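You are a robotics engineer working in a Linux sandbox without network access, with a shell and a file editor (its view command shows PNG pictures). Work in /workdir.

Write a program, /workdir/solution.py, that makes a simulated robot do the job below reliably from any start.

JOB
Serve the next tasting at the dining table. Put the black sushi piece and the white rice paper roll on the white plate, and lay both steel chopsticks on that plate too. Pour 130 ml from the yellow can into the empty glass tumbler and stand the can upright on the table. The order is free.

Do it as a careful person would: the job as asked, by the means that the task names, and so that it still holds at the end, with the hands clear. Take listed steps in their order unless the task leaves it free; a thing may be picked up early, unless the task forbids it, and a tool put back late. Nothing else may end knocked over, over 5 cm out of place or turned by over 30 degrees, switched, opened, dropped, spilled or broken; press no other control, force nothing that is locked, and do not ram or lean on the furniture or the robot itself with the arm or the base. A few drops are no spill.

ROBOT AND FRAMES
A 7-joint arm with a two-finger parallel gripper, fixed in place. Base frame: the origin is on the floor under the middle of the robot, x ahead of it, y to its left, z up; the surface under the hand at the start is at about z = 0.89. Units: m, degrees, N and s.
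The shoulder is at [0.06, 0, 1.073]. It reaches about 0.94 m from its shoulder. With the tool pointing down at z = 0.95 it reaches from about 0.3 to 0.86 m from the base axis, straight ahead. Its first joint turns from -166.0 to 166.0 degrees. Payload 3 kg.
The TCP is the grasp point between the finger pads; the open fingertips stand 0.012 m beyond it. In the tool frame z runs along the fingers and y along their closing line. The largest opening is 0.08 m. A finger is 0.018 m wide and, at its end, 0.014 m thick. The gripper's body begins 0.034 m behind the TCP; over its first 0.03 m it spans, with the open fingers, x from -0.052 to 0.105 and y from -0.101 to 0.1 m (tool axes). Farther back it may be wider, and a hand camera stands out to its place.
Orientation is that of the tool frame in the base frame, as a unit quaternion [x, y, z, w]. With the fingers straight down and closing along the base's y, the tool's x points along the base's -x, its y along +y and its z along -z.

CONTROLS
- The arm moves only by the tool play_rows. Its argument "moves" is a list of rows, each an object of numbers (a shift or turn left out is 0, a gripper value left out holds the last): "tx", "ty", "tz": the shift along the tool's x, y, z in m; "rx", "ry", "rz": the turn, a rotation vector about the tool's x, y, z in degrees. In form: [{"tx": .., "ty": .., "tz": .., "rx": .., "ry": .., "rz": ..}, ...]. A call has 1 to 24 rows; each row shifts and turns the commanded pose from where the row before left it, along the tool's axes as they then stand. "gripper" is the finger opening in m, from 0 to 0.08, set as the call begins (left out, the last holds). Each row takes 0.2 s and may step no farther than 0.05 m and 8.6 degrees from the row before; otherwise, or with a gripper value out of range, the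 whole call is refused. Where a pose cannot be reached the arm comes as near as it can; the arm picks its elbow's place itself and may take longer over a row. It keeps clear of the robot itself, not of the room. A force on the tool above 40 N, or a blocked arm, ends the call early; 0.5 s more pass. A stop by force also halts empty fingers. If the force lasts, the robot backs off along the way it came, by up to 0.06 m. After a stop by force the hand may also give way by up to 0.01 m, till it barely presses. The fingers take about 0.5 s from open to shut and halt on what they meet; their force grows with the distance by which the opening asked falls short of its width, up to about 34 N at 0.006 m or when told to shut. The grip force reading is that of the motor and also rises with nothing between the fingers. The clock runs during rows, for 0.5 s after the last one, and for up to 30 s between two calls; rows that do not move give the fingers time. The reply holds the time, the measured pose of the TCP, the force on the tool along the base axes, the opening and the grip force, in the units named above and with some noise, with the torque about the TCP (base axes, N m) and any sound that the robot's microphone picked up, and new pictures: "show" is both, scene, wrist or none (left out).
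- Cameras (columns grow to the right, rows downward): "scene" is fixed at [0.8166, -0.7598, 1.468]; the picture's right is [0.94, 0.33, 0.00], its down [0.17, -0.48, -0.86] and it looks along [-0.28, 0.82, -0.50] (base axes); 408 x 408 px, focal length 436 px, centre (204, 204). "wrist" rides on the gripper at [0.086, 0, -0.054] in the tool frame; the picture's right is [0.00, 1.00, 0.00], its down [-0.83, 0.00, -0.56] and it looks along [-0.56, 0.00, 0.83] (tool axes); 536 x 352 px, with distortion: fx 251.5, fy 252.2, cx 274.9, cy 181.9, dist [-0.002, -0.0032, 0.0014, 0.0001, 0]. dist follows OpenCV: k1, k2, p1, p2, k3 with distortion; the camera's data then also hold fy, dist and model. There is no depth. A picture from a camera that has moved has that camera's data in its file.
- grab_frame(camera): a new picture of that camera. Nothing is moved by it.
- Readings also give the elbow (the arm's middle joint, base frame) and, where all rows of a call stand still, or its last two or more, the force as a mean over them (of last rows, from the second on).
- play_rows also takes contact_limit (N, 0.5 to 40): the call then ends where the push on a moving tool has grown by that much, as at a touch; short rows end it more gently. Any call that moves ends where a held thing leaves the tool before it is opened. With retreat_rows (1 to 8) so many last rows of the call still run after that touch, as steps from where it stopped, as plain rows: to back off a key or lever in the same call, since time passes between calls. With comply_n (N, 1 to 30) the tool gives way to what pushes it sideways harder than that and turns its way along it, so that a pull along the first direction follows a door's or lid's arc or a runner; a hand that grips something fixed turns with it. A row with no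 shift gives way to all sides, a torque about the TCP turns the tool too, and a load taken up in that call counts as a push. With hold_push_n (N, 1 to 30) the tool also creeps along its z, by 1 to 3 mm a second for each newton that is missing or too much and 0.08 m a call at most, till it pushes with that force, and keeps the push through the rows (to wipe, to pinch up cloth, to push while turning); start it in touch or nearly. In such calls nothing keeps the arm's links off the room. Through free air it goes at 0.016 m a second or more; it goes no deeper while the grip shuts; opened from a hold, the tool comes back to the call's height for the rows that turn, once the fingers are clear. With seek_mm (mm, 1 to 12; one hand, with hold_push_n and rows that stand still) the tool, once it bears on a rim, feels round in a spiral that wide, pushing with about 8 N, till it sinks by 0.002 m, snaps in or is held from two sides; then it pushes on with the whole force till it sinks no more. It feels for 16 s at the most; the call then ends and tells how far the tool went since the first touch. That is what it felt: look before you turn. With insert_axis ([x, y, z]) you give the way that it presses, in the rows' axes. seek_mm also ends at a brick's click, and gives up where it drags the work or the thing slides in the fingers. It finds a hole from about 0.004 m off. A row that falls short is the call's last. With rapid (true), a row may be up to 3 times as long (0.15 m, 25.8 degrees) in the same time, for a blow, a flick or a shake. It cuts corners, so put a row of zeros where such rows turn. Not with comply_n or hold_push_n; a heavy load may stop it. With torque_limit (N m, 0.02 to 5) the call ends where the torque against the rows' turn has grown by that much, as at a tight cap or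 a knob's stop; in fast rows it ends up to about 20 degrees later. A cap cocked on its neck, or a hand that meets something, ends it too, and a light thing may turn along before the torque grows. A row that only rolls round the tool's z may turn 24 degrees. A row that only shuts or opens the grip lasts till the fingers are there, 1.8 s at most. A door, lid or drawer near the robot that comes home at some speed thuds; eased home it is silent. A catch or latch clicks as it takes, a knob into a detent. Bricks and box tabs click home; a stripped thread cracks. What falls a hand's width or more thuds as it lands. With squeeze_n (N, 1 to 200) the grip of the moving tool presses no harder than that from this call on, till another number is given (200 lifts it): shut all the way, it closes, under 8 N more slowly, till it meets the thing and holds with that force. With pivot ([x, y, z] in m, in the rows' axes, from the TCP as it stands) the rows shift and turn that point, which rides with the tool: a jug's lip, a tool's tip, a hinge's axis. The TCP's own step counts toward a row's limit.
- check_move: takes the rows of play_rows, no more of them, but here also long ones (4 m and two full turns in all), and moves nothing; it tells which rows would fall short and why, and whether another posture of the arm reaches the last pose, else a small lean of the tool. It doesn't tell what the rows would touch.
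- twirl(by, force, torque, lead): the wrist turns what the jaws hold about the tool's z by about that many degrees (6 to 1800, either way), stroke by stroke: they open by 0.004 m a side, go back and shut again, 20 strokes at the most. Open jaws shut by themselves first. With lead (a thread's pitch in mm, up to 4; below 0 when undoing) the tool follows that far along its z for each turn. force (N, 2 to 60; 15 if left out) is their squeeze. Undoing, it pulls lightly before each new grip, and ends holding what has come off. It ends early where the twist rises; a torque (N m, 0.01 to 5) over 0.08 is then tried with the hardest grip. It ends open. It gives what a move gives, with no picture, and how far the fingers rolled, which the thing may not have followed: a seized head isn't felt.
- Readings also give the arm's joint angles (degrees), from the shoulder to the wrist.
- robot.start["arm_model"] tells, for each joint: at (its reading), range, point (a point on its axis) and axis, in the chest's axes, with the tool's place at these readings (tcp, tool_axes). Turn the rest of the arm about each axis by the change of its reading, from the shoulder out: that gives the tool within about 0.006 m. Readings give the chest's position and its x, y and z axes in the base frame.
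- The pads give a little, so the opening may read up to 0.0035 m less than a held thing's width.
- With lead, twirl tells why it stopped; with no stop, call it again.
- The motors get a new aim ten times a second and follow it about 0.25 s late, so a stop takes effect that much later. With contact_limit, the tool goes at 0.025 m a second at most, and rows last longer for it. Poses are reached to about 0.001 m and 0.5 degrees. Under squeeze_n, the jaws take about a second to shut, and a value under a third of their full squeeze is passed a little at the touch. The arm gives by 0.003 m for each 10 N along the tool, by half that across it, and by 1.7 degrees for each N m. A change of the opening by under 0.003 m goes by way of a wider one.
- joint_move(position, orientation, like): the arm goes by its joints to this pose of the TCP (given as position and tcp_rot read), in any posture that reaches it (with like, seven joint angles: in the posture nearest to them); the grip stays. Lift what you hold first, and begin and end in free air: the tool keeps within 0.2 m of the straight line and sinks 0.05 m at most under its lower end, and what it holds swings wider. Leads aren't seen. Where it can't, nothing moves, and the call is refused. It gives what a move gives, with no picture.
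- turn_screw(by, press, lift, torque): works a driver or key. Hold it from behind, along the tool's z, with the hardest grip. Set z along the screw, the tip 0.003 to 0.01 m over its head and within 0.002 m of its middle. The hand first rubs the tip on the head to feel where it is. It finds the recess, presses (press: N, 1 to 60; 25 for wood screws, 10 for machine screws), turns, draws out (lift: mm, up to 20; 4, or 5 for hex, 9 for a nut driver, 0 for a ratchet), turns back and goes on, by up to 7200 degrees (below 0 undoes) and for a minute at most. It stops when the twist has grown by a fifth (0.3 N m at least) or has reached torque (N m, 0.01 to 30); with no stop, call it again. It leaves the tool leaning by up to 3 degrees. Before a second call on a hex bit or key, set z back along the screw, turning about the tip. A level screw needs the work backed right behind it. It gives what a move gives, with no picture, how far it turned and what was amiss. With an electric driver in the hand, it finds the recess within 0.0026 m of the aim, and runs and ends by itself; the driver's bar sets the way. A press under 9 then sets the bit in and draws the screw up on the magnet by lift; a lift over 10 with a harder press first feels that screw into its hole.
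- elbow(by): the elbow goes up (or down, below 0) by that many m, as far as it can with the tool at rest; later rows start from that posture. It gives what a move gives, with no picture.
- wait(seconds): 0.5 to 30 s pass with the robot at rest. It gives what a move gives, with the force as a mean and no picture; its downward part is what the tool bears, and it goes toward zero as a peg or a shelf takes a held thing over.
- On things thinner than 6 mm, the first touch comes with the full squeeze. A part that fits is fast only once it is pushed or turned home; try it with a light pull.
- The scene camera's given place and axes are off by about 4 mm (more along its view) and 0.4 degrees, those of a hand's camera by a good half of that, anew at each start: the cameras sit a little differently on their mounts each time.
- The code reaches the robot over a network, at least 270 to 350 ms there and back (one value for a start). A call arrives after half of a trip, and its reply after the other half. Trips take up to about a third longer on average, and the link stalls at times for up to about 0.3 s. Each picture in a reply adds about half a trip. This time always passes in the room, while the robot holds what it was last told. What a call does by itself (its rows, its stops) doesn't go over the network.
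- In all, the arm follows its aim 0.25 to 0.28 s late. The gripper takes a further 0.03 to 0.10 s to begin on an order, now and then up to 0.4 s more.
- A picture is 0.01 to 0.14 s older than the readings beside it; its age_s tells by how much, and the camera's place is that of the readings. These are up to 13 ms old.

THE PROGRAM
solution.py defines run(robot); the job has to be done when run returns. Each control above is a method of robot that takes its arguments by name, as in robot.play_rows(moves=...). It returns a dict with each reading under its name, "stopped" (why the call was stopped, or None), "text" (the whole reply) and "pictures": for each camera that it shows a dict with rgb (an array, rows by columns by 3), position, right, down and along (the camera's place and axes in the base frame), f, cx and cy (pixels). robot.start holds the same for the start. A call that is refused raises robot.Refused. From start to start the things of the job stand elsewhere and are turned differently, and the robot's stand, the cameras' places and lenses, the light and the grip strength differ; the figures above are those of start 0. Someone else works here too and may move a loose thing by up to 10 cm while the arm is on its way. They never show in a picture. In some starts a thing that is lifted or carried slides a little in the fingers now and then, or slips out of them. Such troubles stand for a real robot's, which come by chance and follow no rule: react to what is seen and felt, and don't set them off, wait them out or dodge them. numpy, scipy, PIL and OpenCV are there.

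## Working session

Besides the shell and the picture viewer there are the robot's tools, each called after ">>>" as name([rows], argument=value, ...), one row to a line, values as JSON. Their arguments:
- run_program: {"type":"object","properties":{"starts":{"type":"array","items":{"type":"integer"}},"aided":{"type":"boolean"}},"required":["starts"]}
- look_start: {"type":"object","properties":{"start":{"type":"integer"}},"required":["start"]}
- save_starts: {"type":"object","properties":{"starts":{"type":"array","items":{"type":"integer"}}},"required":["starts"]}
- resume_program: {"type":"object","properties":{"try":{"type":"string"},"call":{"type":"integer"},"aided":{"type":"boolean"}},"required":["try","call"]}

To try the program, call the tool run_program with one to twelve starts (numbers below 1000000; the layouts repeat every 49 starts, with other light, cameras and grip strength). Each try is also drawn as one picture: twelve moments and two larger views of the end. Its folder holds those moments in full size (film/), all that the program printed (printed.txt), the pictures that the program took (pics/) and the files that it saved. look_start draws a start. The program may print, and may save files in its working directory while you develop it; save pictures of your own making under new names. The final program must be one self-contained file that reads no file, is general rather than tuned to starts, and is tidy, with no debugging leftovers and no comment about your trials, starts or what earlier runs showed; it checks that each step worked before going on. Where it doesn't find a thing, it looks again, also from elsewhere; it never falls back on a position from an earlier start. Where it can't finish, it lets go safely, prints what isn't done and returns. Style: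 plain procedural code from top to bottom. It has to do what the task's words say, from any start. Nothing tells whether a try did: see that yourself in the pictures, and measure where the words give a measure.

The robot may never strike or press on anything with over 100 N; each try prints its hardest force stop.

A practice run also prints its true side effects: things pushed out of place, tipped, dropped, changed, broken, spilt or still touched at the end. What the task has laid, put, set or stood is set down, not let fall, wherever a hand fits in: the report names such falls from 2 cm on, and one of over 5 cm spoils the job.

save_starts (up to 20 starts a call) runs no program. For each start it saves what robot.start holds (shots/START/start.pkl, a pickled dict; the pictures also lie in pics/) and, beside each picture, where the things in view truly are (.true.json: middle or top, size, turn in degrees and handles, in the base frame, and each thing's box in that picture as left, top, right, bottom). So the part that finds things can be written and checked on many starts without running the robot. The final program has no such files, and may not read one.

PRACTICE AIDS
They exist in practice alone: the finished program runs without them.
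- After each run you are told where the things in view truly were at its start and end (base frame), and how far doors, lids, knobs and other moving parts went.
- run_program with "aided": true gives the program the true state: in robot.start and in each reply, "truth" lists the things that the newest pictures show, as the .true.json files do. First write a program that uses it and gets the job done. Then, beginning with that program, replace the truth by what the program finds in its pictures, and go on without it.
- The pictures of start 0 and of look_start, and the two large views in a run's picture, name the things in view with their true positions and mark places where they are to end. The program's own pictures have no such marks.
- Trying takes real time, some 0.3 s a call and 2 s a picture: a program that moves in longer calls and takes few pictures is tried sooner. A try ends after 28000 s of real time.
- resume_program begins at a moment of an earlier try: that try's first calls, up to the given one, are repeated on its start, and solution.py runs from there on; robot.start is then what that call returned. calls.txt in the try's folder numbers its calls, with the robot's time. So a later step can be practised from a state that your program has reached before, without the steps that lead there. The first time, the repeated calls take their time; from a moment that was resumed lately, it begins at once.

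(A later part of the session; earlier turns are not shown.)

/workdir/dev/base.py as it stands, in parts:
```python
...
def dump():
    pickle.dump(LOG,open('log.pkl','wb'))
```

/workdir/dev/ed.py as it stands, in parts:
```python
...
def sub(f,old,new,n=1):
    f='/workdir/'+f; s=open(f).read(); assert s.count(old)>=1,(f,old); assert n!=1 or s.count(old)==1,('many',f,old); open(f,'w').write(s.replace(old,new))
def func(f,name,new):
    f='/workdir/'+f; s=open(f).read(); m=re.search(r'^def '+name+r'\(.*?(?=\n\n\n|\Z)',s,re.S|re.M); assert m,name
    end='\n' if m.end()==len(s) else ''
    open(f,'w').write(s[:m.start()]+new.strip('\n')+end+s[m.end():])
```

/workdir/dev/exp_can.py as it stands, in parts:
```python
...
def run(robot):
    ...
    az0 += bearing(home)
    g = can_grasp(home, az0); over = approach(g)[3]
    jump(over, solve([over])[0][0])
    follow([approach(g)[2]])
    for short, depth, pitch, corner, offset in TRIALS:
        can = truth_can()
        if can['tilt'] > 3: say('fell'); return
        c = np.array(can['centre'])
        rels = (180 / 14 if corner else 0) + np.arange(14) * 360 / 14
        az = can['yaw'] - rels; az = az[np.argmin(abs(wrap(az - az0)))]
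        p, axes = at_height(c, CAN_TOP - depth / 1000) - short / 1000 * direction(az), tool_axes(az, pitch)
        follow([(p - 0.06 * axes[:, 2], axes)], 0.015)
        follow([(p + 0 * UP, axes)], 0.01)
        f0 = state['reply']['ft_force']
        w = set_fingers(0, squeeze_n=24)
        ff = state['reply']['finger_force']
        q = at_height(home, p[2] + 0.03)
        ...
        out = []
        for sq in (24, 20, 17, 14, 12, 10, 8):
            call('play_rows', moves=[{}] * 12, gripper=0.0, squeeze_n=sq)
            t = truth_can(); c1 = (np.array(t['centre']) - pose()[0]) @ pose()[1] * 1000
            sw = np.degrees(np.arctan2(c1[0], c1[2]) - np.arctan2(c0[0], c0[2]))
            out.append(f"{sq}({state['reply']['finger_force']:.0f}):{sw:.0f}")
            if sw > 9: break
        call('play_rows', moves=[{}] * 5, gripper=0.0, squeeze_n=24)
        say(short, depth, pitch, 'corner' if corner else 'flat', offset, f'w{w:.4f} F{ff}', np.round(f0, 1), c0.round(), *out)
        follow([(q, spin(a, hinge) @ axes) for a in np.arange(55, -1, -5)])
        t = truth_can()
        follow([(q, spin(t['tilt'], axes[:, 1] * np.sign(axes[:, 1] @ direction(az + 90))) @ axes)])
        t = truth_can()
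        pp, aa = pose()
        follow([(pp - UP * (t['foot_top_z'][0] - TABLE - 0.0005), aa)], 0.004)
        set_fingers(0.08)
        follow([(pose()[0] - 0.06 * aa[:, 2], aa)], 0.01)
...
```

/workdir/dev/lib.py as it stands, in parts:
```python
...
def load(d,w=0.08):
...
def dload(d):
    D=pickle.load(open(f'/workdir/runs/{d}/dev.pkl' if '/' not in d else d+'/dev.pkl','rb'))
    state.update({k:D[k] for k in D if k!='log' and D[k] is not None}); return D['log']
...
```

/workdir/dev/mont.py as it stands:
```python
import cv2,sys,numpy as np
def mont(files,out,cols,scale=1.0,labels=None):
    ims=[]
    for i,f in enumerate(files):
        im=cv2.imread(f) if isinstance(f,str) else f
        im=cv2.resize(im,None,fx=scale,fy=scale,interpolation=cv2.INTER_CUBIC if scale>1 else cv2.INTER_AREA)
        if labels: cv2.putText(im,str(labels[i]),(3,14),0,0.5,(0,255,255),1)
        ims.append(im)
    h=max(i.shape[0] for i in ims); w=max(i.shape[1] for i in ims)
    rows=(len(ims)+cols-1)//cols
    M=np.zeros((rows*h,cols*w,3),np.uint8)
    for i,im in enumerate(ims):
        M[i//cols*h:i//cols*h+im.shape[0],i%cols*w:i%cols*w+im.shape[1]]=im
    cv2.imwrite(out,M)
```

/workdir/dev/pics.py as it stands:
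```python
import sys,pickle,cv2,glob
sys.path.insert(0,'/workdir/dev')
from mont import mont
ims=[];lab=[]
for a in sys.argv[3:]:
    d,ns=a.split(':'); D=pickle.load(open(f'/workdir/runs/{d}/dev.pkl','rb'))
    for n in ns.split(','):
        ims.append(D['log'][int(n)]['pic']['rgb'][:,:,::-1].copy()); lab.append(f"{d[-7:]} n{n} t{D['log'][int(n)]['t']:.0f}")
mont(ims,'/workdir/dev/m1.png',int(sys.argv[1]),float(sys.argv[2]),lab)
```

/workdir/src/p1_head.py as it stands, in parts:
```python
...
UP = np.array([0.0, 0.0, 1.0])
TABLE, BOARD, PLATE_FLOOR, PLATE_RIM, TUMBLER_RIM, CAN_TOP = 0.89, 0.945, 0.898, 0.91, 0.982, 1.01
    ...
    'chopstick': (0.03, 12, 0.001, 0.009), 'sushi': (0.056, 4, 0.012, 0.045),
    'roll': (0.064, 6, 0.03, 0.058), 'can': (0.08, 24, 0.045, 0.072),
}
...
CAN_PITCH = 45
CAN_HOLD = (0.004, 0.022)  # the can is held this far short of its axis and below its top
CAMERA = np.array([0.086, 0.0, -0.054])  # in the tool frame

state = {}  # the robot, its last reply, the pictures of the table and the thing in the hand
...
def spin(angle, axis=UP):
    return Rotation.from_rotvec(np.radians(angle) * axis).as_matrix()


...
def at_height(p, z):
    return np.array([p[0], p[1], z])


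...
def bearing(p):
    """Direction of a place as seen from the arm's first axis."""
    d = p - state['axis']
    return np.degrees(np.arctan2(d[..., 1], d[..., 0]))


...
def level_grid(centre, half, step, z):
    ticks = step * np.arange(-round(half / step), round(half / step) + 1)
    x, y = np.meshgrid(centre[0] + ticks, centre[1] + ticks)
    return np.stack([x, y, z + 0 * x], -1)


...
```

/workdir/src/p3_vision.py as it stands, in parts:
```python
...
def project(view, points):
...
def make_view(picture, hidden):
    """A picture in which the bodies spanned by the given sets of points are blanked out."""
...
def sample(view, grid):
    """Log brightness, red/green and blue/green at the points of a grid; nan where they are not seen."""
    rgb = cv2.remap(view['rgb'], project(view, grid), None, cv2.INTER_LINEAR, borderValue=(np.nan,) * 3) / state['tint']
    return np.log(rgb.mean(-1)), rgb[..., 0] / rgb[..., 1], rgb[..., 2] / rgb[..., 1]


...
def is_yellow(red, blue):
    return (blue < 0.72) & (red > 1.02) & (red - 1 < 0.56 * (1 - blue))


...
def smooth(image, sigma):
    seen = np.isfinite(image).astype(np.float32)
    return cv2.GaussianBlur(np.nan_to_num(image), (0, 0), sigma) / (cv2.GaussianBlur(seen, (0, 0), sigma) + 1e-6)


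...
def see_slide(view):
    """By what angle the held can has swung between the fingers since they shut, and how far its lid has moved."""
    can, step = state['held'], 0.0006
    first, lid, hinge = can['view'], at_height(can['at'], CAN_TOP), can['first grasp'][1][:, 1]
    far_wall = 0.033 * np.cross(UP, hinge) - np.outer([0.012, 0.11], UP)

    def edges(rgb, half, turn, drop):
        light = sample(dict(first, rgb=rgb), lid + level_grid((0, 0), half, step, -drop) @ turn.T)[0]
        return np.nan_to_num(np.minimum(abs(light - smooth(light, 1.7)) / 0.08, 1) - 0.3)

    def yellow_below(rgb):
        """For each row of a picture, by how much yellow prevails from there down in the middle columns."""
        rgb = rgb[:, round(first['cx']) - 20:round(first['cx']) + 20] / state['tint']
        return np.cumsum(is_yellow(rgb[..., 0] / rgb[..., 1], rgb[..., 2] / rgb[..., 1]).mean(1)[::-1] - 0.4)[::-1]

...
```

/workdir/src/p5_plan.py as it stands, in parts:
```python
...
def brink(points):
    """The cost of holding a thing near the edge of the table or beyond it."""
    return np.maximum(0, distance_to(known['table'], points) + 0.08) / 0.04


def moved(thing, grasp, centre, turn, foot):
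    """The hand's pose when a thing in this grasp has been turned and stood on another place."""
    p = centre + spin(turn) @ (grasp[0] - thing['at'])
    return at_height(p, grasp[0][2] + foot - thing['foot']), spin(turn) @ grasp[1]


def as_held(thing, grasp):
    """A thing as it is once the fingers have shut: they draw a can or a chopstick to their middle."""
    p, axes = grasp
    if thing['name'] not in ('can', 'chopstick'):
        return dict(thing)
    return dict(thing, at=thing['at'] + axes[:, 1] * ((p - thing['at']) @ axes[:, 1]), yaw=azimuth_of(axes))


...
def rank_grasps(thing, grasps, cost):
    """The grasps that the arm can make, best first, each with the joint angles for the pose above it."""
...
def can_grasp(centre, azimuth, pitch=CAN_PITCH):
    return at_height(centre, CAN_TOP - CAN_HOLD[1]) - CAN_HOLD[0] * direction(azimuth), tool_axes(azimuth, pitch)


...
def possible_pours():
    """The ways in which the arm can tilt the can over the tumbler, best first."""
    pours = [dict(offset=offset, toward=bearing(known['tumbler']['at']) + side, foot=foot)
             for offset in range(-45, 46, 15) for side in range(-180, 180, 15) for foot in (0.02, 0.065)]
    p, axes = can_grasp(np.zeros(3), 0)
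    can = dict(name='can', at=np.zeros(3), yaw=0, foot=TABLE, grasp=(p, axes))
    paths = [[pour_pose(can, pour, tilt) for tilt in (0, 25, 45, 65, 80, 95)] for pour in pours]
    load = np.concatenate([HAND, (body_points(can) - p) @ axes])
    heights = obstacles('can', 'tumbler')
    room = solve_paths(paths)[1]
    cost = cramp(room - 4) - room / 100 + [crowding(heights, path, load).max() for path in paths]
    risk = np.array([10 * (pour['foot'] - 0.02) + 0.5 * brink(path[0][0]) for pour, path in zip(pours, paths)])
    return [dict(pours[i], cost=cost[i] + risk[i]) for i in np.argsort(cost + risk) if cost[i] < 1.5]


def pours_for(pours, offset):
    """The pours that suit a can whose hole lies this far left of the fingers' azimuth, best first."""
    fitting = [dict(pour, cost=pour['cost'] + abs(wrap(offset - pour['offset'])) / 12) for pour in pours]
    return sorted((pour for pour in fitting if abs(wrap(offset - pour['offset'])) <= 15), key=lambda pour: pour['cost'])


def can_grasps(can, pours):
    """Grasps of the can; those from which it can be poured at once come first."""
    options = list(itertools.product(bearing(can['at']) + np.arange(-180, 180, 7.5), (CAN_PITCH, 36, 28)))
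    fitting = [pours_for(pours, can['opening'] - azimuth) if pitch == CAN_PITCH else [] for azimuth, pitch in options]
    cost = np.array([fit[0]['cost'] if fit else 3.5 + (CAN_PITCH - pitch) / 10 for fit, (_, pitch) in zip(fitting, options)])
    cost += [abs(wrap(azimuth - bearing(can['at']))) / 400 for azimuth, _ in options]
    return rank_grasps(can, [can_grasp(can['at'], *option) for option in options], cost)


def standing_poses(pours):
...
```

>>> run_program(starts=[27,22,23], aided=true)

```text
start 27: the program ran to its end; ended at 763 s after 413 calls; force stops 0; side effects: none; picture: runs/020_start27/film.png
truly, at the start (base frame, m): steel chopstick middle [0.52, -0.1, 0.893], turned -136.0 degrees; side plate middle [0.325, 0.12, 0.9], turned 27.0 degrees; steel chopstick middle [0.816, -0.215, 0.893], turned -135.0 degrees; sushi piece middle [0.727, 0.114, 0.958]; rice paper roll middle [0.829, 0.239, 0.966]; sparkling water can middle [0.539, 0.502, 0.95], turned -135.0 degrees; tumbler middle [0.373, 0.467, 0.936], turned -25.0 degrees; pickled cabbage bit middle [0.582, 0.232, 0.95], turned -45.0 degrees; pickled cabbage bit middle [0.63, 0.177, 0.949], turned -45.0 degrees; nut cheese crumb middle [0.694, 0.301, 0.951], turned -45.0 degrees; nut cheese crumb middle [0.697, 0.339, 0.949], turned -48.0 degrees; courgette lasagne middle [0.667, 0.387, 0.963]
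truly, at the end (base frame, m): steel chopstick middle [0.52, -0.1, 0.893], turned -136.0 degrees; side plate middle [0.325, 0.12, 0.9], turned 27.0 degrees; steel chopstick middle [0.816, -0.215, 0.893], turned -135.0 degrees; sushi piece middle [0.727, 0.114, 0.958]; rice paper roll middle [0.829, 0.239, 0.966]; sparkling water can middle [0.539, 0.499, 0.95], turned -122.0 degrees; tumbler middle [0.373, 0.467, 0.936], turned -25.0 degrees; ring pull middle [0.534, 0.491, 1.01], turned to 7.8 degrees (shut 0.0, open 80.0); steel fork middle [0.637, 0.457, 0.955], turned 35.0 degrees; courgette lasagne middle [0.667, 0.387, 0.963]; teaspoon middle [0.421, 0.393, 0.897], turned 51.0 degrees; dip dish middle [0.481, 0.601, 0.905], turned -45.0 degrees; brown paper liner middle [0.688, 0.383, 0.945]; nut cheese crumb middle [0.74, 0.39, 0.949], turned -45.0 degrees; nut cheese crumb middle [0.694, 0.301, 0.951], turned -45.0 degrees; nut cheese crumb middle [0.742, 0.346, 0.949], turned -45.0 degrees
truly, parts that move: ring pull turns from 0 (shut) to 80 (open) degrees: 16 at the start, 7.8 to 16 on the way, 7.8 at the end
last 30 [26.6, 27.3, 27.3, 27.5]

start 22: the program ran to its end; ended at 904 s after 465 calls; force stops 0; side effects: none; picture: runs/020_start22/film.png
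truly, at the start (base frame, m): steel chopstick middle [0.422, -0.463, 0.893], turned 179.0 degrees; side plate middle [0.438, -0.267, 0.9], turned -70.0 degrees; steel chopstick middle [0.376, -0.706, 0.893], turned 93.0 degrees; sushi piece middle [0.695, -0.384, 0.958]; rice paper roll middle [0.855, -0.368, 0.966]; sparkling water can middle [0.725, 0.161, 0.95], turned 26.0 degrees; tumbler middle [0.404, 0.108, 0.936], turned -36.0 degrees; pickled cabbage bit middle [0.676, -0.198, 0.95], turned -90.0 degrees; pickled cabbage bit middle [0.67, -0.271, 0.949], turned -90.0 degrees; teaspoon middle [0.675, 0.03, 0.897], turned 6.0 degrees; ring pull middle [0.733, 0.165, 1.012], turned to 16.0 degrees (shut 0.0, open 80.0); nut cheese crumb middle [0.803, -0.229, 0.951], turned -90.0 degrees; courgette lasagne middle [0.846, -0.149, 0.963]
truly, at the end (base frame, m): steel chopstick middle [0.422, -0.463, 0.893], turned 179.0 degrees; side plate middle [0.438, -0.267, 0.9], turned -70.0 degrees; steel chopstick middle [0.376, -0.706, 0.893], turned 93.0 degrees; sushi piece middle [0.695, -0.384, 0.958]; rice paper roll middle [0.855, -0.368, 0.966]; sparkling water can middle [0.728, 0.163, 0.95], turned 14.0 degrees; tumbler middle [0.404, 0.108, 0.936], turned -36.0 degrees; ring pull middle [0.737, 0.165, 1.012], turned to 15.6 degrees (shut 0.0, open 80.0); teaspoon middle [0.675, 0.03, 0.897], turned 6.0 degrees; dip dish middle [0.865, 0.135, 0.905], turned -90.0 degrees; steel fork middle [0.873, -0.078, 0.955], turned -11.0 degrees; courgette lasagne middle [0.846, -0.149, 0.963]; brown paper liner middle [0.857, -0.167, 0.945]; clear sauce cup middle [1.05, 0.05, 0.906], turned -90.0 degrees
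truly, parts that move: ring pull turns from 0 (shut) to 80 (open) degrees: 16 at the start, 15.6 to 16 on the way, 15.6 at the end
last 29 [27.8, 27.4, 27.6, 27.9]

start 23: the program crashed; ended at 33 s after 15 calls; force stops 0; side effects: can tipped; something was spilt; picture: runs/020_start23/film.png
truly, at the start (base frame, m): steel chopstick middle [0.64, -0.025, 0.893], turned 45.0 degrees; side plate middle [0.478, 0.054, 0.9], turned 142.0 degrees; steel chopstick middle [0.634, -0.133, 0.893], turned -123.0 degrees; sushi piece middle [0.763, 0.149, 0.958]; rice paper roll middle [0.865, 0.274, 0.966]; sparkling water can middle [0.441, 0.564, 0.95], turned -147.0 degrees; tumbler middle [0.236, 0.397, 0.936], turned -25.0 degrees; pickled cabbage bit middle [0.618, 0.267, 0.95], turned -45.0 degrees; pickled cabbage bit middle [0.665, 0.212, 0.949], turned -45.0 degrees; ring pull middle [0.433, 0.559, 1.012], turned to 16.0 degrees (shut 0.0, open 80.0)
truly, at the end (base frame, m): steel chopstick middle [0.64, -0.025, 0.893], turned 45.0 degrees; side plate middle [0.478, 0.054, 0.9], turned 142.0 degrees; steel chopstick middle [0.634, -0.133, 0.893], turned -123.0 degrees; sushi piece middle [0.763, 0.149, 0.958]; rice paper roll middle [0.865, 0.274, 0.966]; sparkling water can middle [0.42, 0.664, 0.922], turned 158.0 degrees; tumbler middle [0.236, 0.397, 0.936], turned -25.0 degrees; teaspoon middle [0.456, 0.428, 0.897], turned 51.0 degrees; dip dish middle [0.551, 0.65, 0.905], turned -62.0 degrees; steel fork middle [0.673, 0.492, 0.955], turned 34.0 degrees; courgette lasagne middle [0.703, 0.422, 0.963]; clear sauce cup middle [0.707, 0.707, 0.906], turned -45.0 degrees; brown paper liner middle [0.724, 0.418, 0.945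]; bamboo serving board middle [0.773, 0.302, 0.917], turned -40.0 degrees
truly, parts that move: ring pull turns from 0 (shut) to 80 (open) degrees: 16 at the start, 16 to 16 on the way, 16 at the end
Traceback (most recent call last):
  File "solution.py", line 1363, in run
    follow([(q, spin(a, hinge) @ axes) for a in np.arange(55, -1, -5)])
    ~~~~~~^^^^^^^^^^^^^^^^^^^^^^^^^^^^^^^^^^^^^^^^^^^^^^^^^^^^^^^^^^^^^
  File "solution.py", line 264, in follow
    raise Trouble(f'a move was stopped: {stopped}')
<run_path>.Trouble: a move was stopped: stopped in row 10: the held thing left the tool; the commanded pose is now the measured one
```

```bash
cd /workdir; tail -n 30 runs/020_start*/log.txt
```

```text
==> runs/020_start22/log.txt <==
4 22 45 corner 0 w0.0642 F24.8 [-0.5 -0.4  0.8] [-24.   0.  29.] 24(25):2 20(22):3 17(16):27
4 22 45 flat 0 w0.0625 F22.1 [ 0.5 -0.8  0.4] [-24.   0.  32.] 24(22):-1 20(22):-1 17(18):-1 14(14):3 12(13):3 10(13):3 8(9):20
0 18 45 corner 0 w0.0641 F21.5 [0.  0.7 0.5] [-28.   1.  30.] 24(22):3 20(22):3 17(18):7 14(13):33
0 18 45 flat 0 w0.0623 F21.6 [-0.7  0.6 -0.1] [-29.   0.  30.] 24(21):-1 20(21):-1 17(18):-0 14(18):-0 12(13):8 10(13):9 8(10):28
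2 20 45 corner 0 w0.0634 F22.1 [-0.2  0.7 -0.3] [-27.  -0.  29.] 24(22):4 20(22):5 17(14):50
7 25 45 corner 0 w0.0637 F24.3 [-0.6  0.2 -0.1] [-19.   0.  29.] 24(24):-1 20(21):-0 17(18):5 14(13):34
7 25 45 flat 0 w0.0619 F21.6 [ 0.2 -0.2  0.3] [-20.  -0.  29.] 24(21):0 20(21):0 17(18):0 14(13):3 12(14):3 10(13):3 8(9):16
-3 15 45 corner 0 w0.0633 F22.5 [ 0.9  0.1 -0.3] [-35.  -0.  29.] 24(26):30
4 22 45 corner 30 w0.0633 F24.7 [0.4 0.6 0.2] [-23.  -0.  30.] 24(24):0 20(22):0 17(18):2 14(13):35
4 22 45 corner -45 w0.0634 F24.8 [ 0.2  0.7 -0.2] [-24.  -1.  30.] 24(24):2 20(21):2 17(17):3 14(14):7 12(14):8 10(13):8 8(9):25
2 22 45 corner 0 w0.0633 F24.2 [-0.2 -0.1  0.2] [-27.  -1.  27.] 24(25):8 20(21):10
0 22 55 corner 0 w0.0634 F24.9 [-0.7 -1.   2.7] [-21.  -0.  31.] 24(24):2 20(22):1 17(18):11
2 24 55 corner 0 w0.0634 F24.8 [-0.6  0.6 -0.3] [-18.  -0.  30.] 24(24):1 20(21):1 17(17):4 14(13):29
2 20 35 corner 0 w0.0634 F24.7 [-0.1 -0.4  0.6] [-30.  -0.  24.] 24(25):1 20(22):9
4 24 35 corner 0 w0.0634 F24.7 [ 0.  -0.1  0.7] [-27.   1.  23.] 24(25):1 20(22):0 17(17):4 14(13):27
2 20 45 flat 0 w0.0618 F21.1 [-0.4 -0.2  0.6] [-27.   0.  29.] 24(21):-1 20(21):-1 17(17):0 14(17):0 12(13):3 10(9):23
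4 22 45 corner 0 w0.0636 F25.1 [0.5 0.1 0.5] [-23.   0.  30.] 24(24):2 20(21):4 17(18):19
0 20 45 corner 0 w0.0635 F24.4 [-0.5 -0.9 -0.5] [-28.   0.  28.] 24(24):12

==> runs/020_start23/log.txt <==
4 22 45 corner 0 w0.0646 F22.5 [ 0.4 -0.1 -0.5] [-45.  -1.  51.] 24(23):54

==> runs/020_start27/log.txt <==
4 22 45 corner 0 w0.0648 F21.5 [-0.7 -0.2  0.3] [-25.  -0.  29.] 24(22):13
4 22 45 flat 0 w0.0631 F22.4 [-0.1 -0.1  0.9] [-23.  -0.  30.] 24(23):2 20(16):1 17(18):1 14(15):5 12(12):15
0 18 45 corner 0 w0.0648 F22.0 [-0.3 -0.3  0.3] [-28.  -0.  30.] 24(22):26
0 18 45 flat 0 w0.0636 F21.7 [0.2 0.1 0.6] [-34.   0.  34.] 24(22):30
2 20 45 corner 0 w0.0647 F22.2 [ 0.   0.2 -0.7] [-29.  -0.  29.] 24(22):14
7 25 45 corner 0 w0.0649 F22.4 [0.2 0.2 0.4] [-21.  -0.  29.] 24(23):3 20(17):34
7 25 45 flat 0 w0.0631 F22.6 [ 0.5 -0.2  0. ] [-20.  -0.  29.] 24(23):-1 20(18):-2 17(17):-2 14(14):-1 12(12):-1 10(12):-1 8(9):25
-3 15 45 corner 0 w0.0649 F21.4 [-0.7  0.1 -0.7] [-37.   0.  34.] 24(19):37
4 22 45 corner 30 w0.0646 F22.0 [-0.8 -0.5 -0.6] [-22.   0.  29.] 24(22):4 20(17):15
4 22 45 corner -45 w0.0648 F22.7 [-0.2  0.  -0.8] [-24.  -0.  29.] 24(22):1 20(18):0 17(18):0 14(14):3 12(11):55
2 22 45 corner 0 w0.0649 F22.3 [ 0.9  0.4 -0.4] [-26.  -1.  27.] 24(22):2 20(17):2 17(17):2 14(14):2 12(12):2 10(12):2 8(9):46
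0 22 55 corner 0 w0.0649 F22.2 [-0.1 -0.5  0.1] [-22.  -0.  31.] 24(22):25
2 24 55 corner 0 w0.0645 F23.0 [-0.3  0.   1.1] [-20.  -0.  30.] 24(22):7 20(18):26
2 20 35 corner 0 w0.0648 F22.3 [ 0.9  0.1 -0.1] [-32.  -0.  24.] 24(23):11
4 24 35 corner 0 w0.0647 F22.6 [-0.6 -0.4  0.2] [-26.  -0.  24.] 24(22):1 20(16):29
2 20 45 flat 0 w0.0634 F21.9 [-0.1  0.2 -0.4] [-28.  -1.  28.] 24(22):5 20(17):5 17(18):5 14(14):14
4 22 45 corner 0 w0.0649 F22.4 [ 0.6 -0.5 -0.4] [-24.   0.  27.] 24(22):3 20(18):30
0 20 45 corner 0 w0.0646 F22.4 [ 0.1 -0.5 -0.1] [-28.  -0.  28.] 24(22):28
```

```bash
cd /workdir; cat dev/t_slide.py; tail -n 8 dev/lib.py; cat > /tmp/op.py <<'EOF'
import glob,pickle,re,numpy as np
wrap=lambda a:(a+180)%360-180
E=[]
for d in sorted(glob.glob('/workdir/runs/01[3689]_start*')):
    try: L=pickle.load(open(d+'/dev.pkl','rb'))['log']
    except Exception: continue
    e=[]
    for a,b in zip(L,L[1:]):
        if a['width']>0.07 and 0.055<b['width']<0.07 and 'opening' in b['known']['can']:
            t=[t for t in a['truth'] if t['name']=='sparkling water can']
            if t: e.append(round(wrap(b['known']['can']['opening']-t[0]['yaw']-180)))
    print(d[-11:],e,end='; '); E+=e
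E=np.array(E); print(); print(E.mean(),E.std(),np.percentile(abs(E),[50,80,95]))
EOF
python /tmp/op.py
```

```text
exec(open('/workdir/dev/lib.py').read())
for d in dirs('007'):
    L=pickle.load(open(d+'/log.pkl','rb')); state['mount']=np.zeros(6); state['tint']=np.ones(3,np.float32)
    can=lambda l:[t for t in l[3] if 'can' in t['name']][0]
    ref=L[2]; R0=ref[2][1]; state['held']=dict(view=make_view(ref[1],[]),at=np.array(can(ref)['centre']))
    c0=R0.T@(np.array(can(ref)['centre'])-ref[2][0]); out=d[-7:]
    for i in(3,4,6,13):
        c=L[i][2][1].T@(np.array(can(L[i])['centre'])-L[i][2][0])
        out+=f" | {(see_slide(make_view(L[i][1],[]))*1000).round()} {(R0@(c-c0)*1000).round()}"
    print(out)
    def m(name,grid,allowed,bands,yaws=(0,)):
        spy.grid=grid; spy.bands=bands; return spy.m(name,grid,allowed,bands,yaws)
    match=m
def panel(v,r,size=220,half=None):
    g=spy.grid; im=u8(v,g); d=distance_to(r,g)[::-1]; st=g[0,1,0]-g[0,0,0]
    out=[im]+[g8(spy.bands[getattr(spy,'k',0)][0],0,1)]
    for o in out: o[abs(d)<st*.5]=(0,255,0)
    return [cv2.resize(o,(size,size),interpolation=cv2.INTER_AREA) for o in out]
/013_start1 [0]; 013_start14 [0, 2]; 013_start19 [1]; /013_start3 [4]; 013_start32 [-3]; /013_start4 [3, -3]; /013_start5 [4, -1]; /013_start6 [-3]; /013_start8 [-1, -2, 5]; /013_start9 [-6]; 016_start14 [0, 4, -1]; 016_start19 [1]; 016_start29 [-2]; /016_start5 [4, -1]; /016_start7 [-3]; /016_start9 [-6, -4, -4, 2]; 018_start13 [2]; 018_start14 [0, 3]; 018_start16 [3, 3]; 018_start21 [-4, -2]; 018_start22 [1]; 018_start32 [-3]; 019_start23 [-3]; 019_start24 [1]; 019_start25 [-4, 2]; 019_start27 [0, -4, -2, -3, -2, -2, -1, -1, -3, -1, -1, -6, -3, -2, -1, -7]; 019_start28 [-2]; 019_start30 [1, 0]; 019_start31 [-1, 3, 1]; 019_start33 [-1]; 
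-0.7777777777777778 2.7570656384540917 [2.  4.  5.9]
```

```bash
cd /workdir; sed -n 40,46p dev/lib.py; cat > dev/t_slide2.py <<'EOF'
exec(open('/workdir/dev/lib.py').read())
import multiprocessing as mp
if os.path.exists('/tmp/alt.py'): exec(open('/tmp/alt.py').read())
cv2.setNumThreads(1)
def one(d):
    try: L=dload(d)
    except Exception: return []
    out=[]; first=None
    can=lambda e:([t for t in e['truth'] or [] if t['name']=='sparkling water can'] or [None])[0]
    for i,e in enumerate(L):
        if not(0.055<e['width']<0.07 and e['held'] is not None): first=None; continue
        p,ax=e['pose']; t=can(e)
        if first is None:
            if t is None: continue
            first=i; c0=(np.array(t['centre'])-p)@ax; p0,ax0=p,ax
            h=as_held(e['known']['can'],(p,ax)); h.update({'view':make_view(e['pic'],[]),'first grasp':(p,ax),'swing':0,'slide':np.zeros(3)}); state['held']=h; last=None; continue
        if t is None: continue
        c=(np.array(t['centre'])-p)@ax
        # true swing: the can's axis in the tool frame has the true tilt to the vertical
        sw=np.arange(-15,70,.5); up0=ax0[2]; axs=np.array([ax@spin(-s,np.array([0,1.,0])*-1)@up0 for s in sw])
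        tl=np.degrees(np.arccos(np.clip(axs[:,2],-1,1))); guess=np.degrees(np.arctan2(c[0],c[2])-np.arctan2(c0[0],c0[2]))
        k=np.argmin(abs(tl-t['tilt'])+0.15*abs(sw-guess)); true=sw[k]
        lid=ax0@(c+.06*axs[k]@ax-c0-.06*up0)
        key=(round(true/4),*np.round(lid/.003))
        if key==last and i%3: continue
        last=key
        s,sl=see_slide(make_view(e['pic'],[]))
        out.append((d[-11:],i,true,guess,s,*(lid@ax0*1000),*(sl@ax0*1000)))
    return out
D=[d for d in sorted(glob.glob('/workdir/runs/01[3689]_start*'))]
with mp.Pool(4) as P: R=sum(P.map(one,D,1),[])
pickle.dump(R,open('/tmp/sl.pkl','wb'))
A=np.array([r[2:] for r in R])
for lo,hi in((-15,5),(5,12),(12,20),(20,32),(32,70)):
    m=(A[:,0]>=lo)&(A[:,0]<hi); e=A[m,2]-A[m,0]; f=A[m,6:9]-A[m,3:6]
    print(lo,hi,m.sum(),'swing err',e.mean().round(1),e.std().round(1),abs(e).max(),'slide err',f.mean(0).round(1),f.std(0).round(1),abs(f).max(0).round())
if len(sys.argv)>1:
    for r in R:
        if abs(r[4]-r[2])>8: print(r[0],r[1],np.round(r[2:]))
EOF
rm -f /tmp/alt.py; nproc; time python dev/t_slide2.py
```

```text
def dview(L,n):
    e=L[n]; p,R=e['pose']; known.clear(); known.update({k:dict(v) for k,v in e['known'].items()})
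    hid=finger_points(e['width'])+([e['held']] if e['held'] is not None else [])
    return make_view(e['pic'],[p+f@R.T for f in hid])
def dtruth(L,n,name):
    return [t for t in L[n]['truth'] or [] if NAMES.get(t['name'],t['name'])==name]
def spy():
2
Still running in the background as job /tmp/bash_jobs.1000/9fa2083965da (pid 6448).
```

```bash
cat /tmp/bash_jobs.1000/9fa2083965da/stdout | tail -8; cat /tmp/bash_jobs.1000/9fa2083965da/stderr; python - <<'EOF'
import pickle,numpy as np
np.set_printoptions(suppress=True,linewidth=200)
R=pickle.load(open('/tmp/sl.pkl','rb')); print(len(R))
for r in R:
    if r[2]>28: print(r[0],r[1],np.round(r[2:]))
EOF
```

```text
    return [t for t in L[n]['truth'] or [] if NAMES.get(t['name'],t['name'])==name]
def spy():
2
-15 5 193 swing err -0.6 2.2 12.0 slide err [ 0.1  0.1 -0. ] [0.8 0.8 0.9] [4. 7. 6.]
5 12 62 swing err -0.6 2.9 8.0 slide err [1.1 0.3 0.1] [1.4 0.7 1. ] [4. 2. 3.]
12 20 63 swing err -4.4 4.0 11.5 slide err [-0.1  0.8  0.5] [2.1 0.8 1.4] [5. 2. 4.]
20 32 32 swing err -1.5 3.2 10.5 slide err [-0.5  0.3  0.6] [2.2 1.1 1. ] [6. 3. 3.]
32 70 39 swing err -15.6 7.5 27.5 slide err [16.3  1.1  3.8] [10.3  1.8  4.7] [27.  7. 20.]

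real	10m18.560s
user	17m6.194s
sys	0m3.383s
389
/016_start5 54 [ 28.  24.  26. -12.  -0.  -4. -12.   0.  -4.]
/016_start5 55 [ 29.  24.  26. -13.  -1.  -4. -12.   0.  -4.]
019_start25 53 [ 32.  25.  28. -15.   2.  -7. -12.   1.  -6.]
019_start25 54 [ 32.  25.  28. -15.   1.  -7. -13.   1.  -6.]
019_start27 62 [ 58.  49.  34. -25.  -1.  -5.   1.  -3.  -2.]
019_start27 63 [ 58.  50.  34. -24.  -1.  -4.   3.  -3.  -4.]
019_start27 64 [ 57.  49.  34. -24.  -1.  -4.   3.   3.  -4.]
019_start27 65 [ 53.  45.  32. -22.  -0.  -5.   3.  -3.  -1.]
019_start27 66 [ 53.  44.  32. -23.   0.  -4.   3.  -3.  -1.]
019_start27 92 [ 48.  39.  26. -20.  -1.  -6.   4.   0.  -3.]
019_start27 93 [ 48.  38.  28. -21.  -1.  -6.   4.   1.  -3.]
019_start27 94 [ 48.  38.  26. -21.  -1.  -6.   4.   1.  -3.]
019_start27 96 [ 48.  38.  28. -21.  -1.  -6.   4.   1.  -3.]
019_start27 97 [ 47.  38.  28. -20.  -2.  -5.   4.   1.  -3.]
019_start27 98 [ 47.  38.  28. -20.  -1.  -5.   4.   1.  -3.]
019_start27 99 [ 48.  39.  30. -20.  -1.  -6.  -3.  -1.   5.]
019_start27 101 [ 46.  40.  28. -18.  -0.  -5.   4.  -0.  -3.]
019_start27 102 [ 48.  40.  30. -20.  -1.  -6.  -1.   0.   4.]
019_start27 115 [ 43.  35.  34. -18.  -2.  -5. -18.   1.  -8.]
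019_start27 117 [ 44.  36.  26. -18.  -0.  -6.   3.   0.  -3.]
019_start27 118 [ 43.  37.  30. -17.  -1.  -5.  -9.   6.  14.]
019_start27 119 [ 44.  37.  28. -18.  -1.  -6.  -1.  -1.   8.]
019_start27 120 [ 43.  37.  28. -17.  -1.  -6.  -2.  -1.  10.]
019_start27 146 [ 45.  41.  28. -16.  -1.  -6.   5.   0.  -3.]
019_start27 147 [ 50.  45.  32. -19.  -0.  -6.   2.   0.   1.]
019_start27 148 [ 50.  46.  32. -19.   0.  -6.   2.   1.   1.]
019_start27 149 [ 50.  46.  32. -18.  -0.  -5.   2.   1.   1.]
019_start27 158 [ 36.  28.  32. -16.  -2.  -6. -14.   0.  -5.]
019_start27 159 [ 36.  28.  32. -16.  -2.  -6. -14.   0.  -5.]
019_start27 161 [ 32.  29.  34. -11.  -1.  -5. -15.   0.  -5.]
019_start27 162 [ 32.  29.  34. -11.  -1.  -6. -15.   0.  -5.]
019_start27 187 [ 48.  44.  28. -20.  -1.  -5.   3.   2.  -3.]
019_start27 188 [ 49.  44.  30. -20.  -1.  -5.   4.   2.  -3.]
019_start27 189 [ 48.  44.  30. -19.  -1.  -4.  -1.   0.   4.]
019_start27 190 [ 48.  44.  30. -19.  -1.  -5.  -1.   0.   4.]
019_start27 215 [ 46.  41.  34. -18.  -1.  -7. -20.   0.  -4.]
019_start27 216 [ 62.  55.  34. -24.  -1.  -3.   1.   1.  -2.]
019_start27 219 [ 61.  55.  34. -24.  -2.  -3.   2.   1.  -4.]
019_start27 256 [ 34.  28.  32. -14.  -1.  -7. -14.  -0.  -5.]
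019_start27 258 [ 40.  34.  34. -15.  -1.  -6. -15.  -0.  -7.]
019_start27 259 [ 45.  37.  30. -19.   0.  -1.   2.   1.  -4.]
```

```bash
cd /workdir; cat > /tmp/alt.py <<'EOF'
def see_slide(view):
    """By what angle the held can has swung between the fingers since they shut, and how far its lid has moved."""
    can, step = state['held'], 0.0006
    first, lid, (pivot, axes) = can['view'], at_height(can['at'], CAN_TOP), can['first grasp']
    far_wall = 0.033 * np.cross(UP, axes[:, 1]) - np.outer([0.012, 0.11], UP)

    def edges(rgb, middle, half, turn):
        light = sample(dict(first, rgb=rgb), middle + level_grid((0, 0), half, step, 0) @ turn.T)[0]
        return np.nan_to_num(np.minimum(abs(light - smooth(light, 1.7)) / 0.08, 1) - 0.3)

    def yellow_below(rgb):
        """For each row of a picture, by how much yellow prevails from there down in the middle columns."""
        rgb = rgb[:, round(first['cx']) - 20:round(first['cx']) + 20] / state['tint']
        return np.cumsum(is_yellow(rgb[..., 0] / rgb[..., 1], rgb[..., 2] / rgb[..., 1]).mean(1)[::-1] - 0.4)[::-1]

    disc = np.linalg.norm(level_grid((0, 0), 0.029, step, 0), axis=-1) < 0.029
    before, yellow = edges(first['whole'], lid, 0.029, np.eye(3)) * disc, yellow_below(view['whole'])
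    rows = np.arange(len(yellow))
    top = project(first, lid + far_wall)[:, 1].min()
    misplaced = np.argmax(np.where(abs(rows - top) < 12, yellow_below(first['whole']), -np.inf)) - top
    fits = []
    for swing, drop in itertools.product(np.arange(-10, 63, 2), np.arange(-0.004, 0.025, 0.002)):
        turn = spin(swing, axes[:, 1])
        middle = pivot + turn @ (lid - drop * UP - pivot)
        scores = cv2.matchTemplate(edges(view['whole'], middle, 0.029 + 15 * step, turn), before, cv2.TM_CCORR_NORMED)
        row, column = np.unravel_index(np.argmax(scores), scores.shape)
        middle = middle + turn @ [(column - 15) * step, (row - 15) * step, 0]
        top = project(first, middle + far_wall @ turn.T)[:, 1].min() + misplaced
        fits.append((scores.max() + 0.01 * np.interp(top, rows, yellow), swing, middle - lid))
    return max(fits, key=lambda fit: fit[0])[1:]
EOF
sed -i "s#^D=\[d for.*#D=[d for d in sorted(glob.glob('/workdir/runs/01[3689]_start*'),key=lambda d:-os.path.getsize(d+'/log.txt') if os.path.exists(d+'/log.txt') else 0)][:12]#; s/mp.Pool(4)/mp.Pool(2)/" dev/t_slide2.py; export OMP_NUM_THREADS=1 OPENBLAS_NUM_THREADS=1; time python dev/t_slide2.py v
```

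```text
-15 5 97 swing err -0.2 1.9 9.0 slide err [-0.   0.3 -0. ] [0.9 1.  0.8] [5. 7. 4.]
5 12 31 swing err -0.3 2.0 5.5 slide err [0.5 0.4 0.2] [1.5 0.6 0.9] [5. 2. 3.]
12 20 53 swing err -4.8 4.3 11.5 slide err [-0.6  0.7  0.6] [2.  0.9 1.5] [5. 3. 4.]
20 32 30 swing err -1.8 3.1 10.5 slide err [-0.1  0.5  0.3] [2.3 1.  1. ] [5. 2. 2.]
32 70 39 swing err -8.1 9.1 25.5 slide err [5.  0.8 1.9] [12.4  1.2  1.6] [26.  3.  5.]
019_start27 62 [ 58.  49.  34. -25.  -1.  -5.  -1.  -2.  -1.]
019_start27 63 [ 58.  50.  36. -24.  -1.  -4.  -1.  -2.  -1.]
019_start27 64 [ 57.  49.  36. -24.  -1.  -4.  -1.  -1.  -1.]
019_start27 65 [ 53.  45.  32. -22.  -0.  -5.   0.  -2.   0.]
019_start27 66 [ 53.  44.  32. -23.   0.  -4.   0.  -2.   0.]
019_start27 96 [ 48.  38.  26. -21.  -1.  -6.   6.   1.  -6.]
019_start27 97 [ 47.  38.  26. -20.  -2.  -5.   6.   1.  -6.]
019_start27 98 [ 47.  38.  26. -20.  -1.  -5.   5.   0.  -6.]
019_start27 99 [ 48.  39.  26. -20.  -1.  -6.   5.   0.  -6.]
019_start27 216 [ 62.  55.  36. -24.  -1.  -3.   0.   1.  -1.]
019_start27 219 [ 61.  55.  36. -24.  -2.  -3.   1.   1.  -3.]
/016_start9 69 [ -9.  -2.   0.  -8.  -4.  21. -14.   2.  18.]
/016_start9 92 [18. 16.  8. -6.  0. -4. -3.  1. -5.]
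/016_start9 96 [18. 17.  8. -6.  0. -5. -3.  1. -5.]
/016_start9 100 [18. 18.  8. -5.  1. -4. -3.  1. -6.]
/016_start9 101 [19. 17. 10. -7. -1. -5. -9.  2. -2.]
/016_start9 102 [19. 17. 10. -7.  0. -5. -9.  1. -2.]
/016_start9 121 [19. 17. 10. -7. -1. -5. -7.  0. -4.]
/016_start9 122 [18. 18. 10. -6. -1. -3. -7.  0. -4.]
/016_start9 123 [19. 17. 10. -7. -1. -5. -7.  0. -4.]
/016_start9 124 [ 20.  17.  10.  -7.  -2.  -4. -10.   1.  -3.]
/016_start9 125 [19. 17. 10. -6. -2. -5. -9. -1. -3.]
/016_start9 126 [19. 18. 10. -6. -1. -4. -9. -1. -3.]
/016_start9 127 [20. 18. 10. -7. -2. -4. -6.  0. -5.]
/016_start9 128 [19. 17.  8. -7. -1. -4. -7.  1. -4.]
/016_start9 129 [20. 17.  8. -7. -2. -4. -7.  0. -4.]
/016_start9 132 [20. 17. 10. -8. -1. -5. -8.  0. -4.]
/016_start9 133 [20. 18. 10. -6. -2. -4. -8. -0. -5.]
018_start21 68 [20. 17. 10. -9. -0. -3. -6.  0. -1.]
018_start21 69 [18. 17. 10. -7.  0. -2. -6.  0. -1.]
018_start21 70 [20. 17. 10. -8. -0. -2. -7. -0. -1.]
real	7m30.160s
user	14m21.079s
sys	0m1.493s
```

```bash
cd /workdir; python dev/pics.py 3 0.8 019_start27:55,61,96,62,159,216
```

```text
(no output)
```

View /workdir/dev/m1.png

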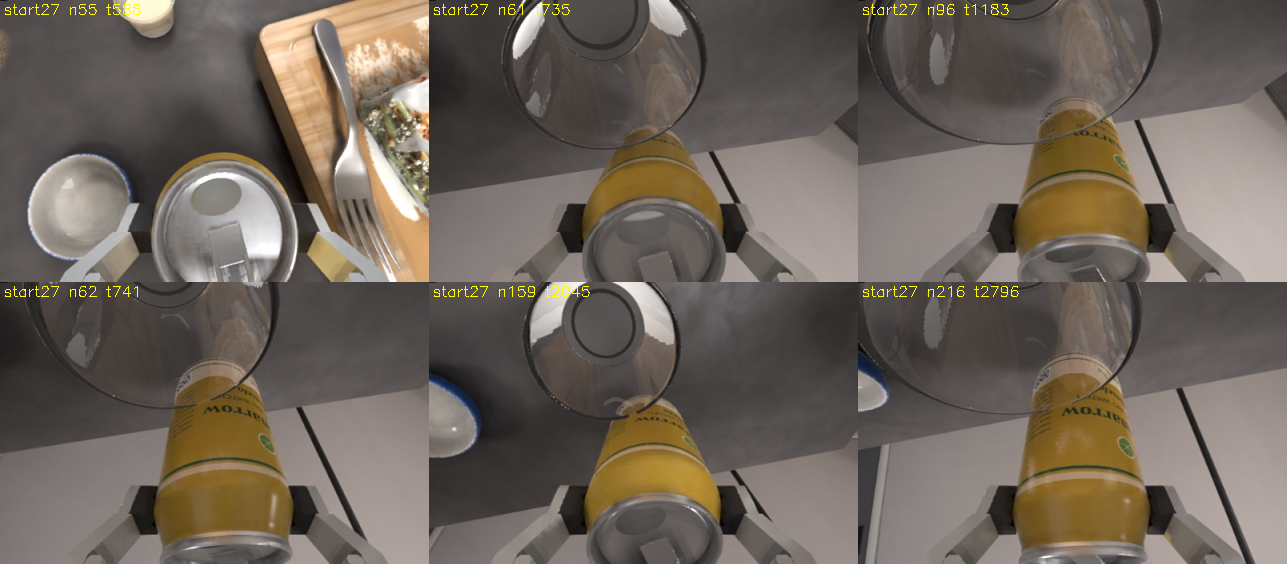

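```bash
cd /workdir; python - <<'EOF'
s=open('/tmp/alt.py').read()
s=s.replace("""    far_wall = 0.033 * np.cross(UP, axes[:, 1]) - np.outer([0.012, 0.11], UP)
""","""    far_side = np.outer([0.028, 0.033, 0.033], np.cross(UP, axes[:, 1])) - np.outer([0, 0.012, 0.11], UP)
""")
s=s.replace("top = project(first, lid + far_wall)[:, 1].min()","top = project(first, lid + far_side)[:, 1].min()")
s=s.replace("""        top = project(first, middle + far_wall @ turn.T)[:, 1].min() + misplaced
        fits.append((scores.max() + 0.01 * np.interp(top, rows, yellow), swing, middle - lid))
""","""        rim, *wall = np.interp(project(first, middle + far_side @ turn.T)[:, 1] + misplaced, rows, rows)
        yellow_wall = np.interp(min(wall), rows, yellow) - np.interp(rim, rows, yellow)
        fits.append((scores.max() + 0.01 * yellow_wall, swing, middle - lid))
""").replace("np.interp(project(first, middle + far_side @ turn.T)[:, 1] + misplaced, rows, rows)","project(first, middle + far_side @ turn.T)[:, 1] + misplaced")
open('/tmp/alt.py','w').write(s)
EOF
export OMP_NUM_THREADS=1 OPENBLAS_NUM_THREADS=1; time python dev/t_slide2.py v
```

```text
Still running in the background as job /tmp/bash_jobs.1000/16739a75049a (pid 6637).
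```

```bash
sleep 45; cat /tmp/bash_jobs.1000/16739a75049a/stdout /tmp/bash_jobs.1000/16739a75049a/stderr
```

```text
-15 5 97 swing err -0.1 1.8 9.0 slide err [-0.   0.3 -0.1] [0.9 1.  0.8] [5. 7. 4.]
5 12 31 swing err 0.3 2.2 5.5 slide err [-0.   0.4  0.4] [1.6 0.6 0.9] [5. 2. 3.]
12 20 53 swing err -4.3 4.1 9.5 slide err [-1.9  0.8  1.2] [2.2 0.9 1.6] [6. 3. 4.]
20 32 30 swing err -1.4 3.3 10.5 slide err [-0.5  0.5  0.5] [2.3 1.1 1.2] [5. 2. 3.]
32 70 39 swing err -3.8 4.0 14.0 slide err [-1.1  1.2  0.3] [4.1 2.4 3.5] [9. 9. 9.]
019_start27 62 [ 58.  49.  44. -25.  -1.  -5. -16.   8. -14.]
019_start27 63 [ 58.  50.  46. -24.  -1.  -4. -16.   8. -14.]
019_start27 64 [ 57.  49.  48. -24.  -1.  -4. -19.  -1. -12.]
019_start27 216 [ 62.  55.  48. -24.  -1.  -3. -21.   2.  -9.]
019_start27 219 [ 61.  55.  50. -24.  -2.  -3. -16.  -9. -12.]
/016_start9 69 [ -9.  -2.   0.  -8.  -4.  21. -14.   2.  18.]
/016_start9 92 [18. 16.  8. -6.  0. -4. -5.  0. -4.]
/016_start9 102 [ 19.  17.  10.  -7.   0.  -5. -10.   2.  -1.]
/016_start9 121 [ 19.  17.  10.  -7.  -1.  -5. -10.   0.  -3.]
/016_start9 122 [ 18.  18.  10.  -6.  -1.  -3. -10.   0.  -3.]
/016_start9 123 [ 19.  17.  10.  -7.  -1.  -5. -11.   1.  -2.]
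/016_start9 124 [ 20.  17.  10.  -7.  -2.  -4. -11.   1.  -2.]
/016_start9 125 [ 19.  17.  10.  -6.  -2.  -5. -11.   1.  -2.]
/016_start9 126 [19. 18. 10. -6. -1. -4. -9. -1. -3.]
/016_start9 127 [ 20.  18.  10.  -7.  -2.  -4. -13.   1.  -1.]
/016_start9 128 [ 19.  17.  10.  -7.  -1.  -4. -11.   1.  -2.]
/016_start9 129 [ 20.  17.  10.  -7.  -2.  -4. -11.   1.  -2.]
/016_start9 132 [ 20.  17.  10.  -8.  -1.  -5. -12.   1.  -2.]
/016_start9 133 [20. 18. 10. -6. -2. -4. -8. -0. -5.]
018_start21 68 [20. 17. 10. -9. -0. -3. -6.  0. -1.]
018_start21 69 [18. 17. 10. -7.  0. -2. -6.  0. -1.]

real	10m6.555s
user	15m51.301s
sys	0m1.674s
```

```bash
cd /workdir; cat > /tmp/e6.py <<'EOF'
exec(open('/workdir/dev/ed.py').read())
func('src/p3_vision.py','see_slide',open('/tmp/alt.py').read())
sub('src/p1_head.py',"CAN_HOLD = (0.004, 0.022)  # the can is held this far short of its axis and below its top\n","CAN_HOLD = (0.006, 0.024)  # the can is held this far short of its axis and below its top\nCAN_SIDES = 14  # its wall has so many flats, one of them right below the hole\n")
sub('src/p1_head.py',"'can': (0.08, 24,","'can': (0.08, 27,")
func('src/p5_plan.py','can_grasps','''def can_grasps(can, pours):
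    """Grasps of the can; those from which it can be poured at once come first. The fingers hold best on its flats."""
    options = list(itertools.product(can['opening'] + np.arange(0, 360, 90 / CAN_SIDES), (CAN_PITCH, 36, 28)))
    fitting = [pours_for(pours, can['opening'] - azimuth) if pitch == CAN_PITCH else [] for azimuth, pitch in options]
    cost = np.array([fit[0]['cost'] if fit else 4.5 + (CAN_PITCH - pitch) / 10 for fit, (_, pitch) in zip(fitting, options)])
    azimuths = np.array(options)[:, 0]
    cost += abs(wrap(azimuths - bearing(can['at']))) / 400 + abs(wrap(CAN_SIDES * (azimuths - can['opening']))) / 90
    return rank_grasps(can, [can_grasp(can['at'], *option) for option in options], cost)
''')
sub('src/p5_plan.py',"""    risk = np.array([10 * (pour['foot'] - 0.02) + 0.5 * brink(path[0][0]) for pour, path in zip(pours, paths)])
""","""    risk = np.array([10 * (pour['foot'] - 0.02) + (45 - abs(pour['offset'])) / 100 + 0.5 * brink(path[0][0])
                     for pour, path in zip(pours, paths)])
""")
sub('src/p5_plan.py','''"""The ways in which the arm can tilt the can over the tumbler, best first."""''','''"""The ways in which the arm can tilt the can over the tumbler, best first. Tilted sideways, it twists the grip less."""''')
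EOF
python /tmp/e6.py; mv /tmp/alt.py /tmp/alt_old.py; python - <<'EOF'
import re
s=open('/workdir/dev/exp_can.py').read()
s=s.replace("(180 / 14 if corner else 0)","corner").replace("'corner' if corner else 'flat'","corner")
s=s[:s.index('PLAN = ')]+"""PLAN = {k: v for k, v in PLANS}
"""
open('/workdir/dev/exp_can2.py','w').write(s)
EOF
python - <<'EOF'
import pickle
for n in (5,19,7,9,4,29,3,1,13,28):
    import glob
    d=sorted(glob.glob(f'/workdir/runs/01[3689]_start{n}'))[-1]
    L=pickle.load(open(d+'/dev.pkl','rb'))['log']
    t=[t for e in L for t in e['truth'] or [] if t['name']=='sparkling water can'][0]
    print(n,t['centre'],[l.split('(')[1][:60] for l in open(d+'/log.txt') if 'can_grasps' in l][0],[l.split()[-1] for l in open(d+'/log.txt') if 'pick can' in l])
EOF
```

```text
5 [0.519, 0.634, 0.95] [0.521, 0.63, 0.988], 45, -135, -0.45)
 ['25.7', '26.3']
19 [0.973, -0.082, 0.95] [0.971, -0.081, 0.988], 45, 157, -0.19)
 ['25.9']
7 [0.324, 0.573, 0.95] [0.323, 0.57, 0.988], 45, 172, -0.16)
 ['23.3']
9 [0.427, 0.58, 0.95] [0.425, 0.583, 0.988], 45, 82, 0.08)
 ['24.3', '24.2', '24.8', '22.3']
4 [0.554, 0.595, 0.95] [0.552, 0.593, 0.988], 45, 180, 3.5)
 ['23.1', '22.9']
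29 [0.357, 0.623, 0.95] [0.353, 0.622, 0.988], 45, 127, -0.43)
 ['23.1']
3 [0.375, 0.762, 0.95] [0.376, 0.758, 0.988], 45, 210, -0.42)
 ['23.6']
1 [0.957, -0.097, 0.95] [0.954, -0.095, 0.988], 45, 150, -0.18)
 ['22.1']
13 [0.623, 0.081, 0.95] [0.626, 0.084, 0.988], 45, 52, 0.13)
 ['23.3']
28 [0.619, 0.585, 0.95] [0.616, 0.583, 0.988], 45, 180, -0.16)
 ['24.2']
```

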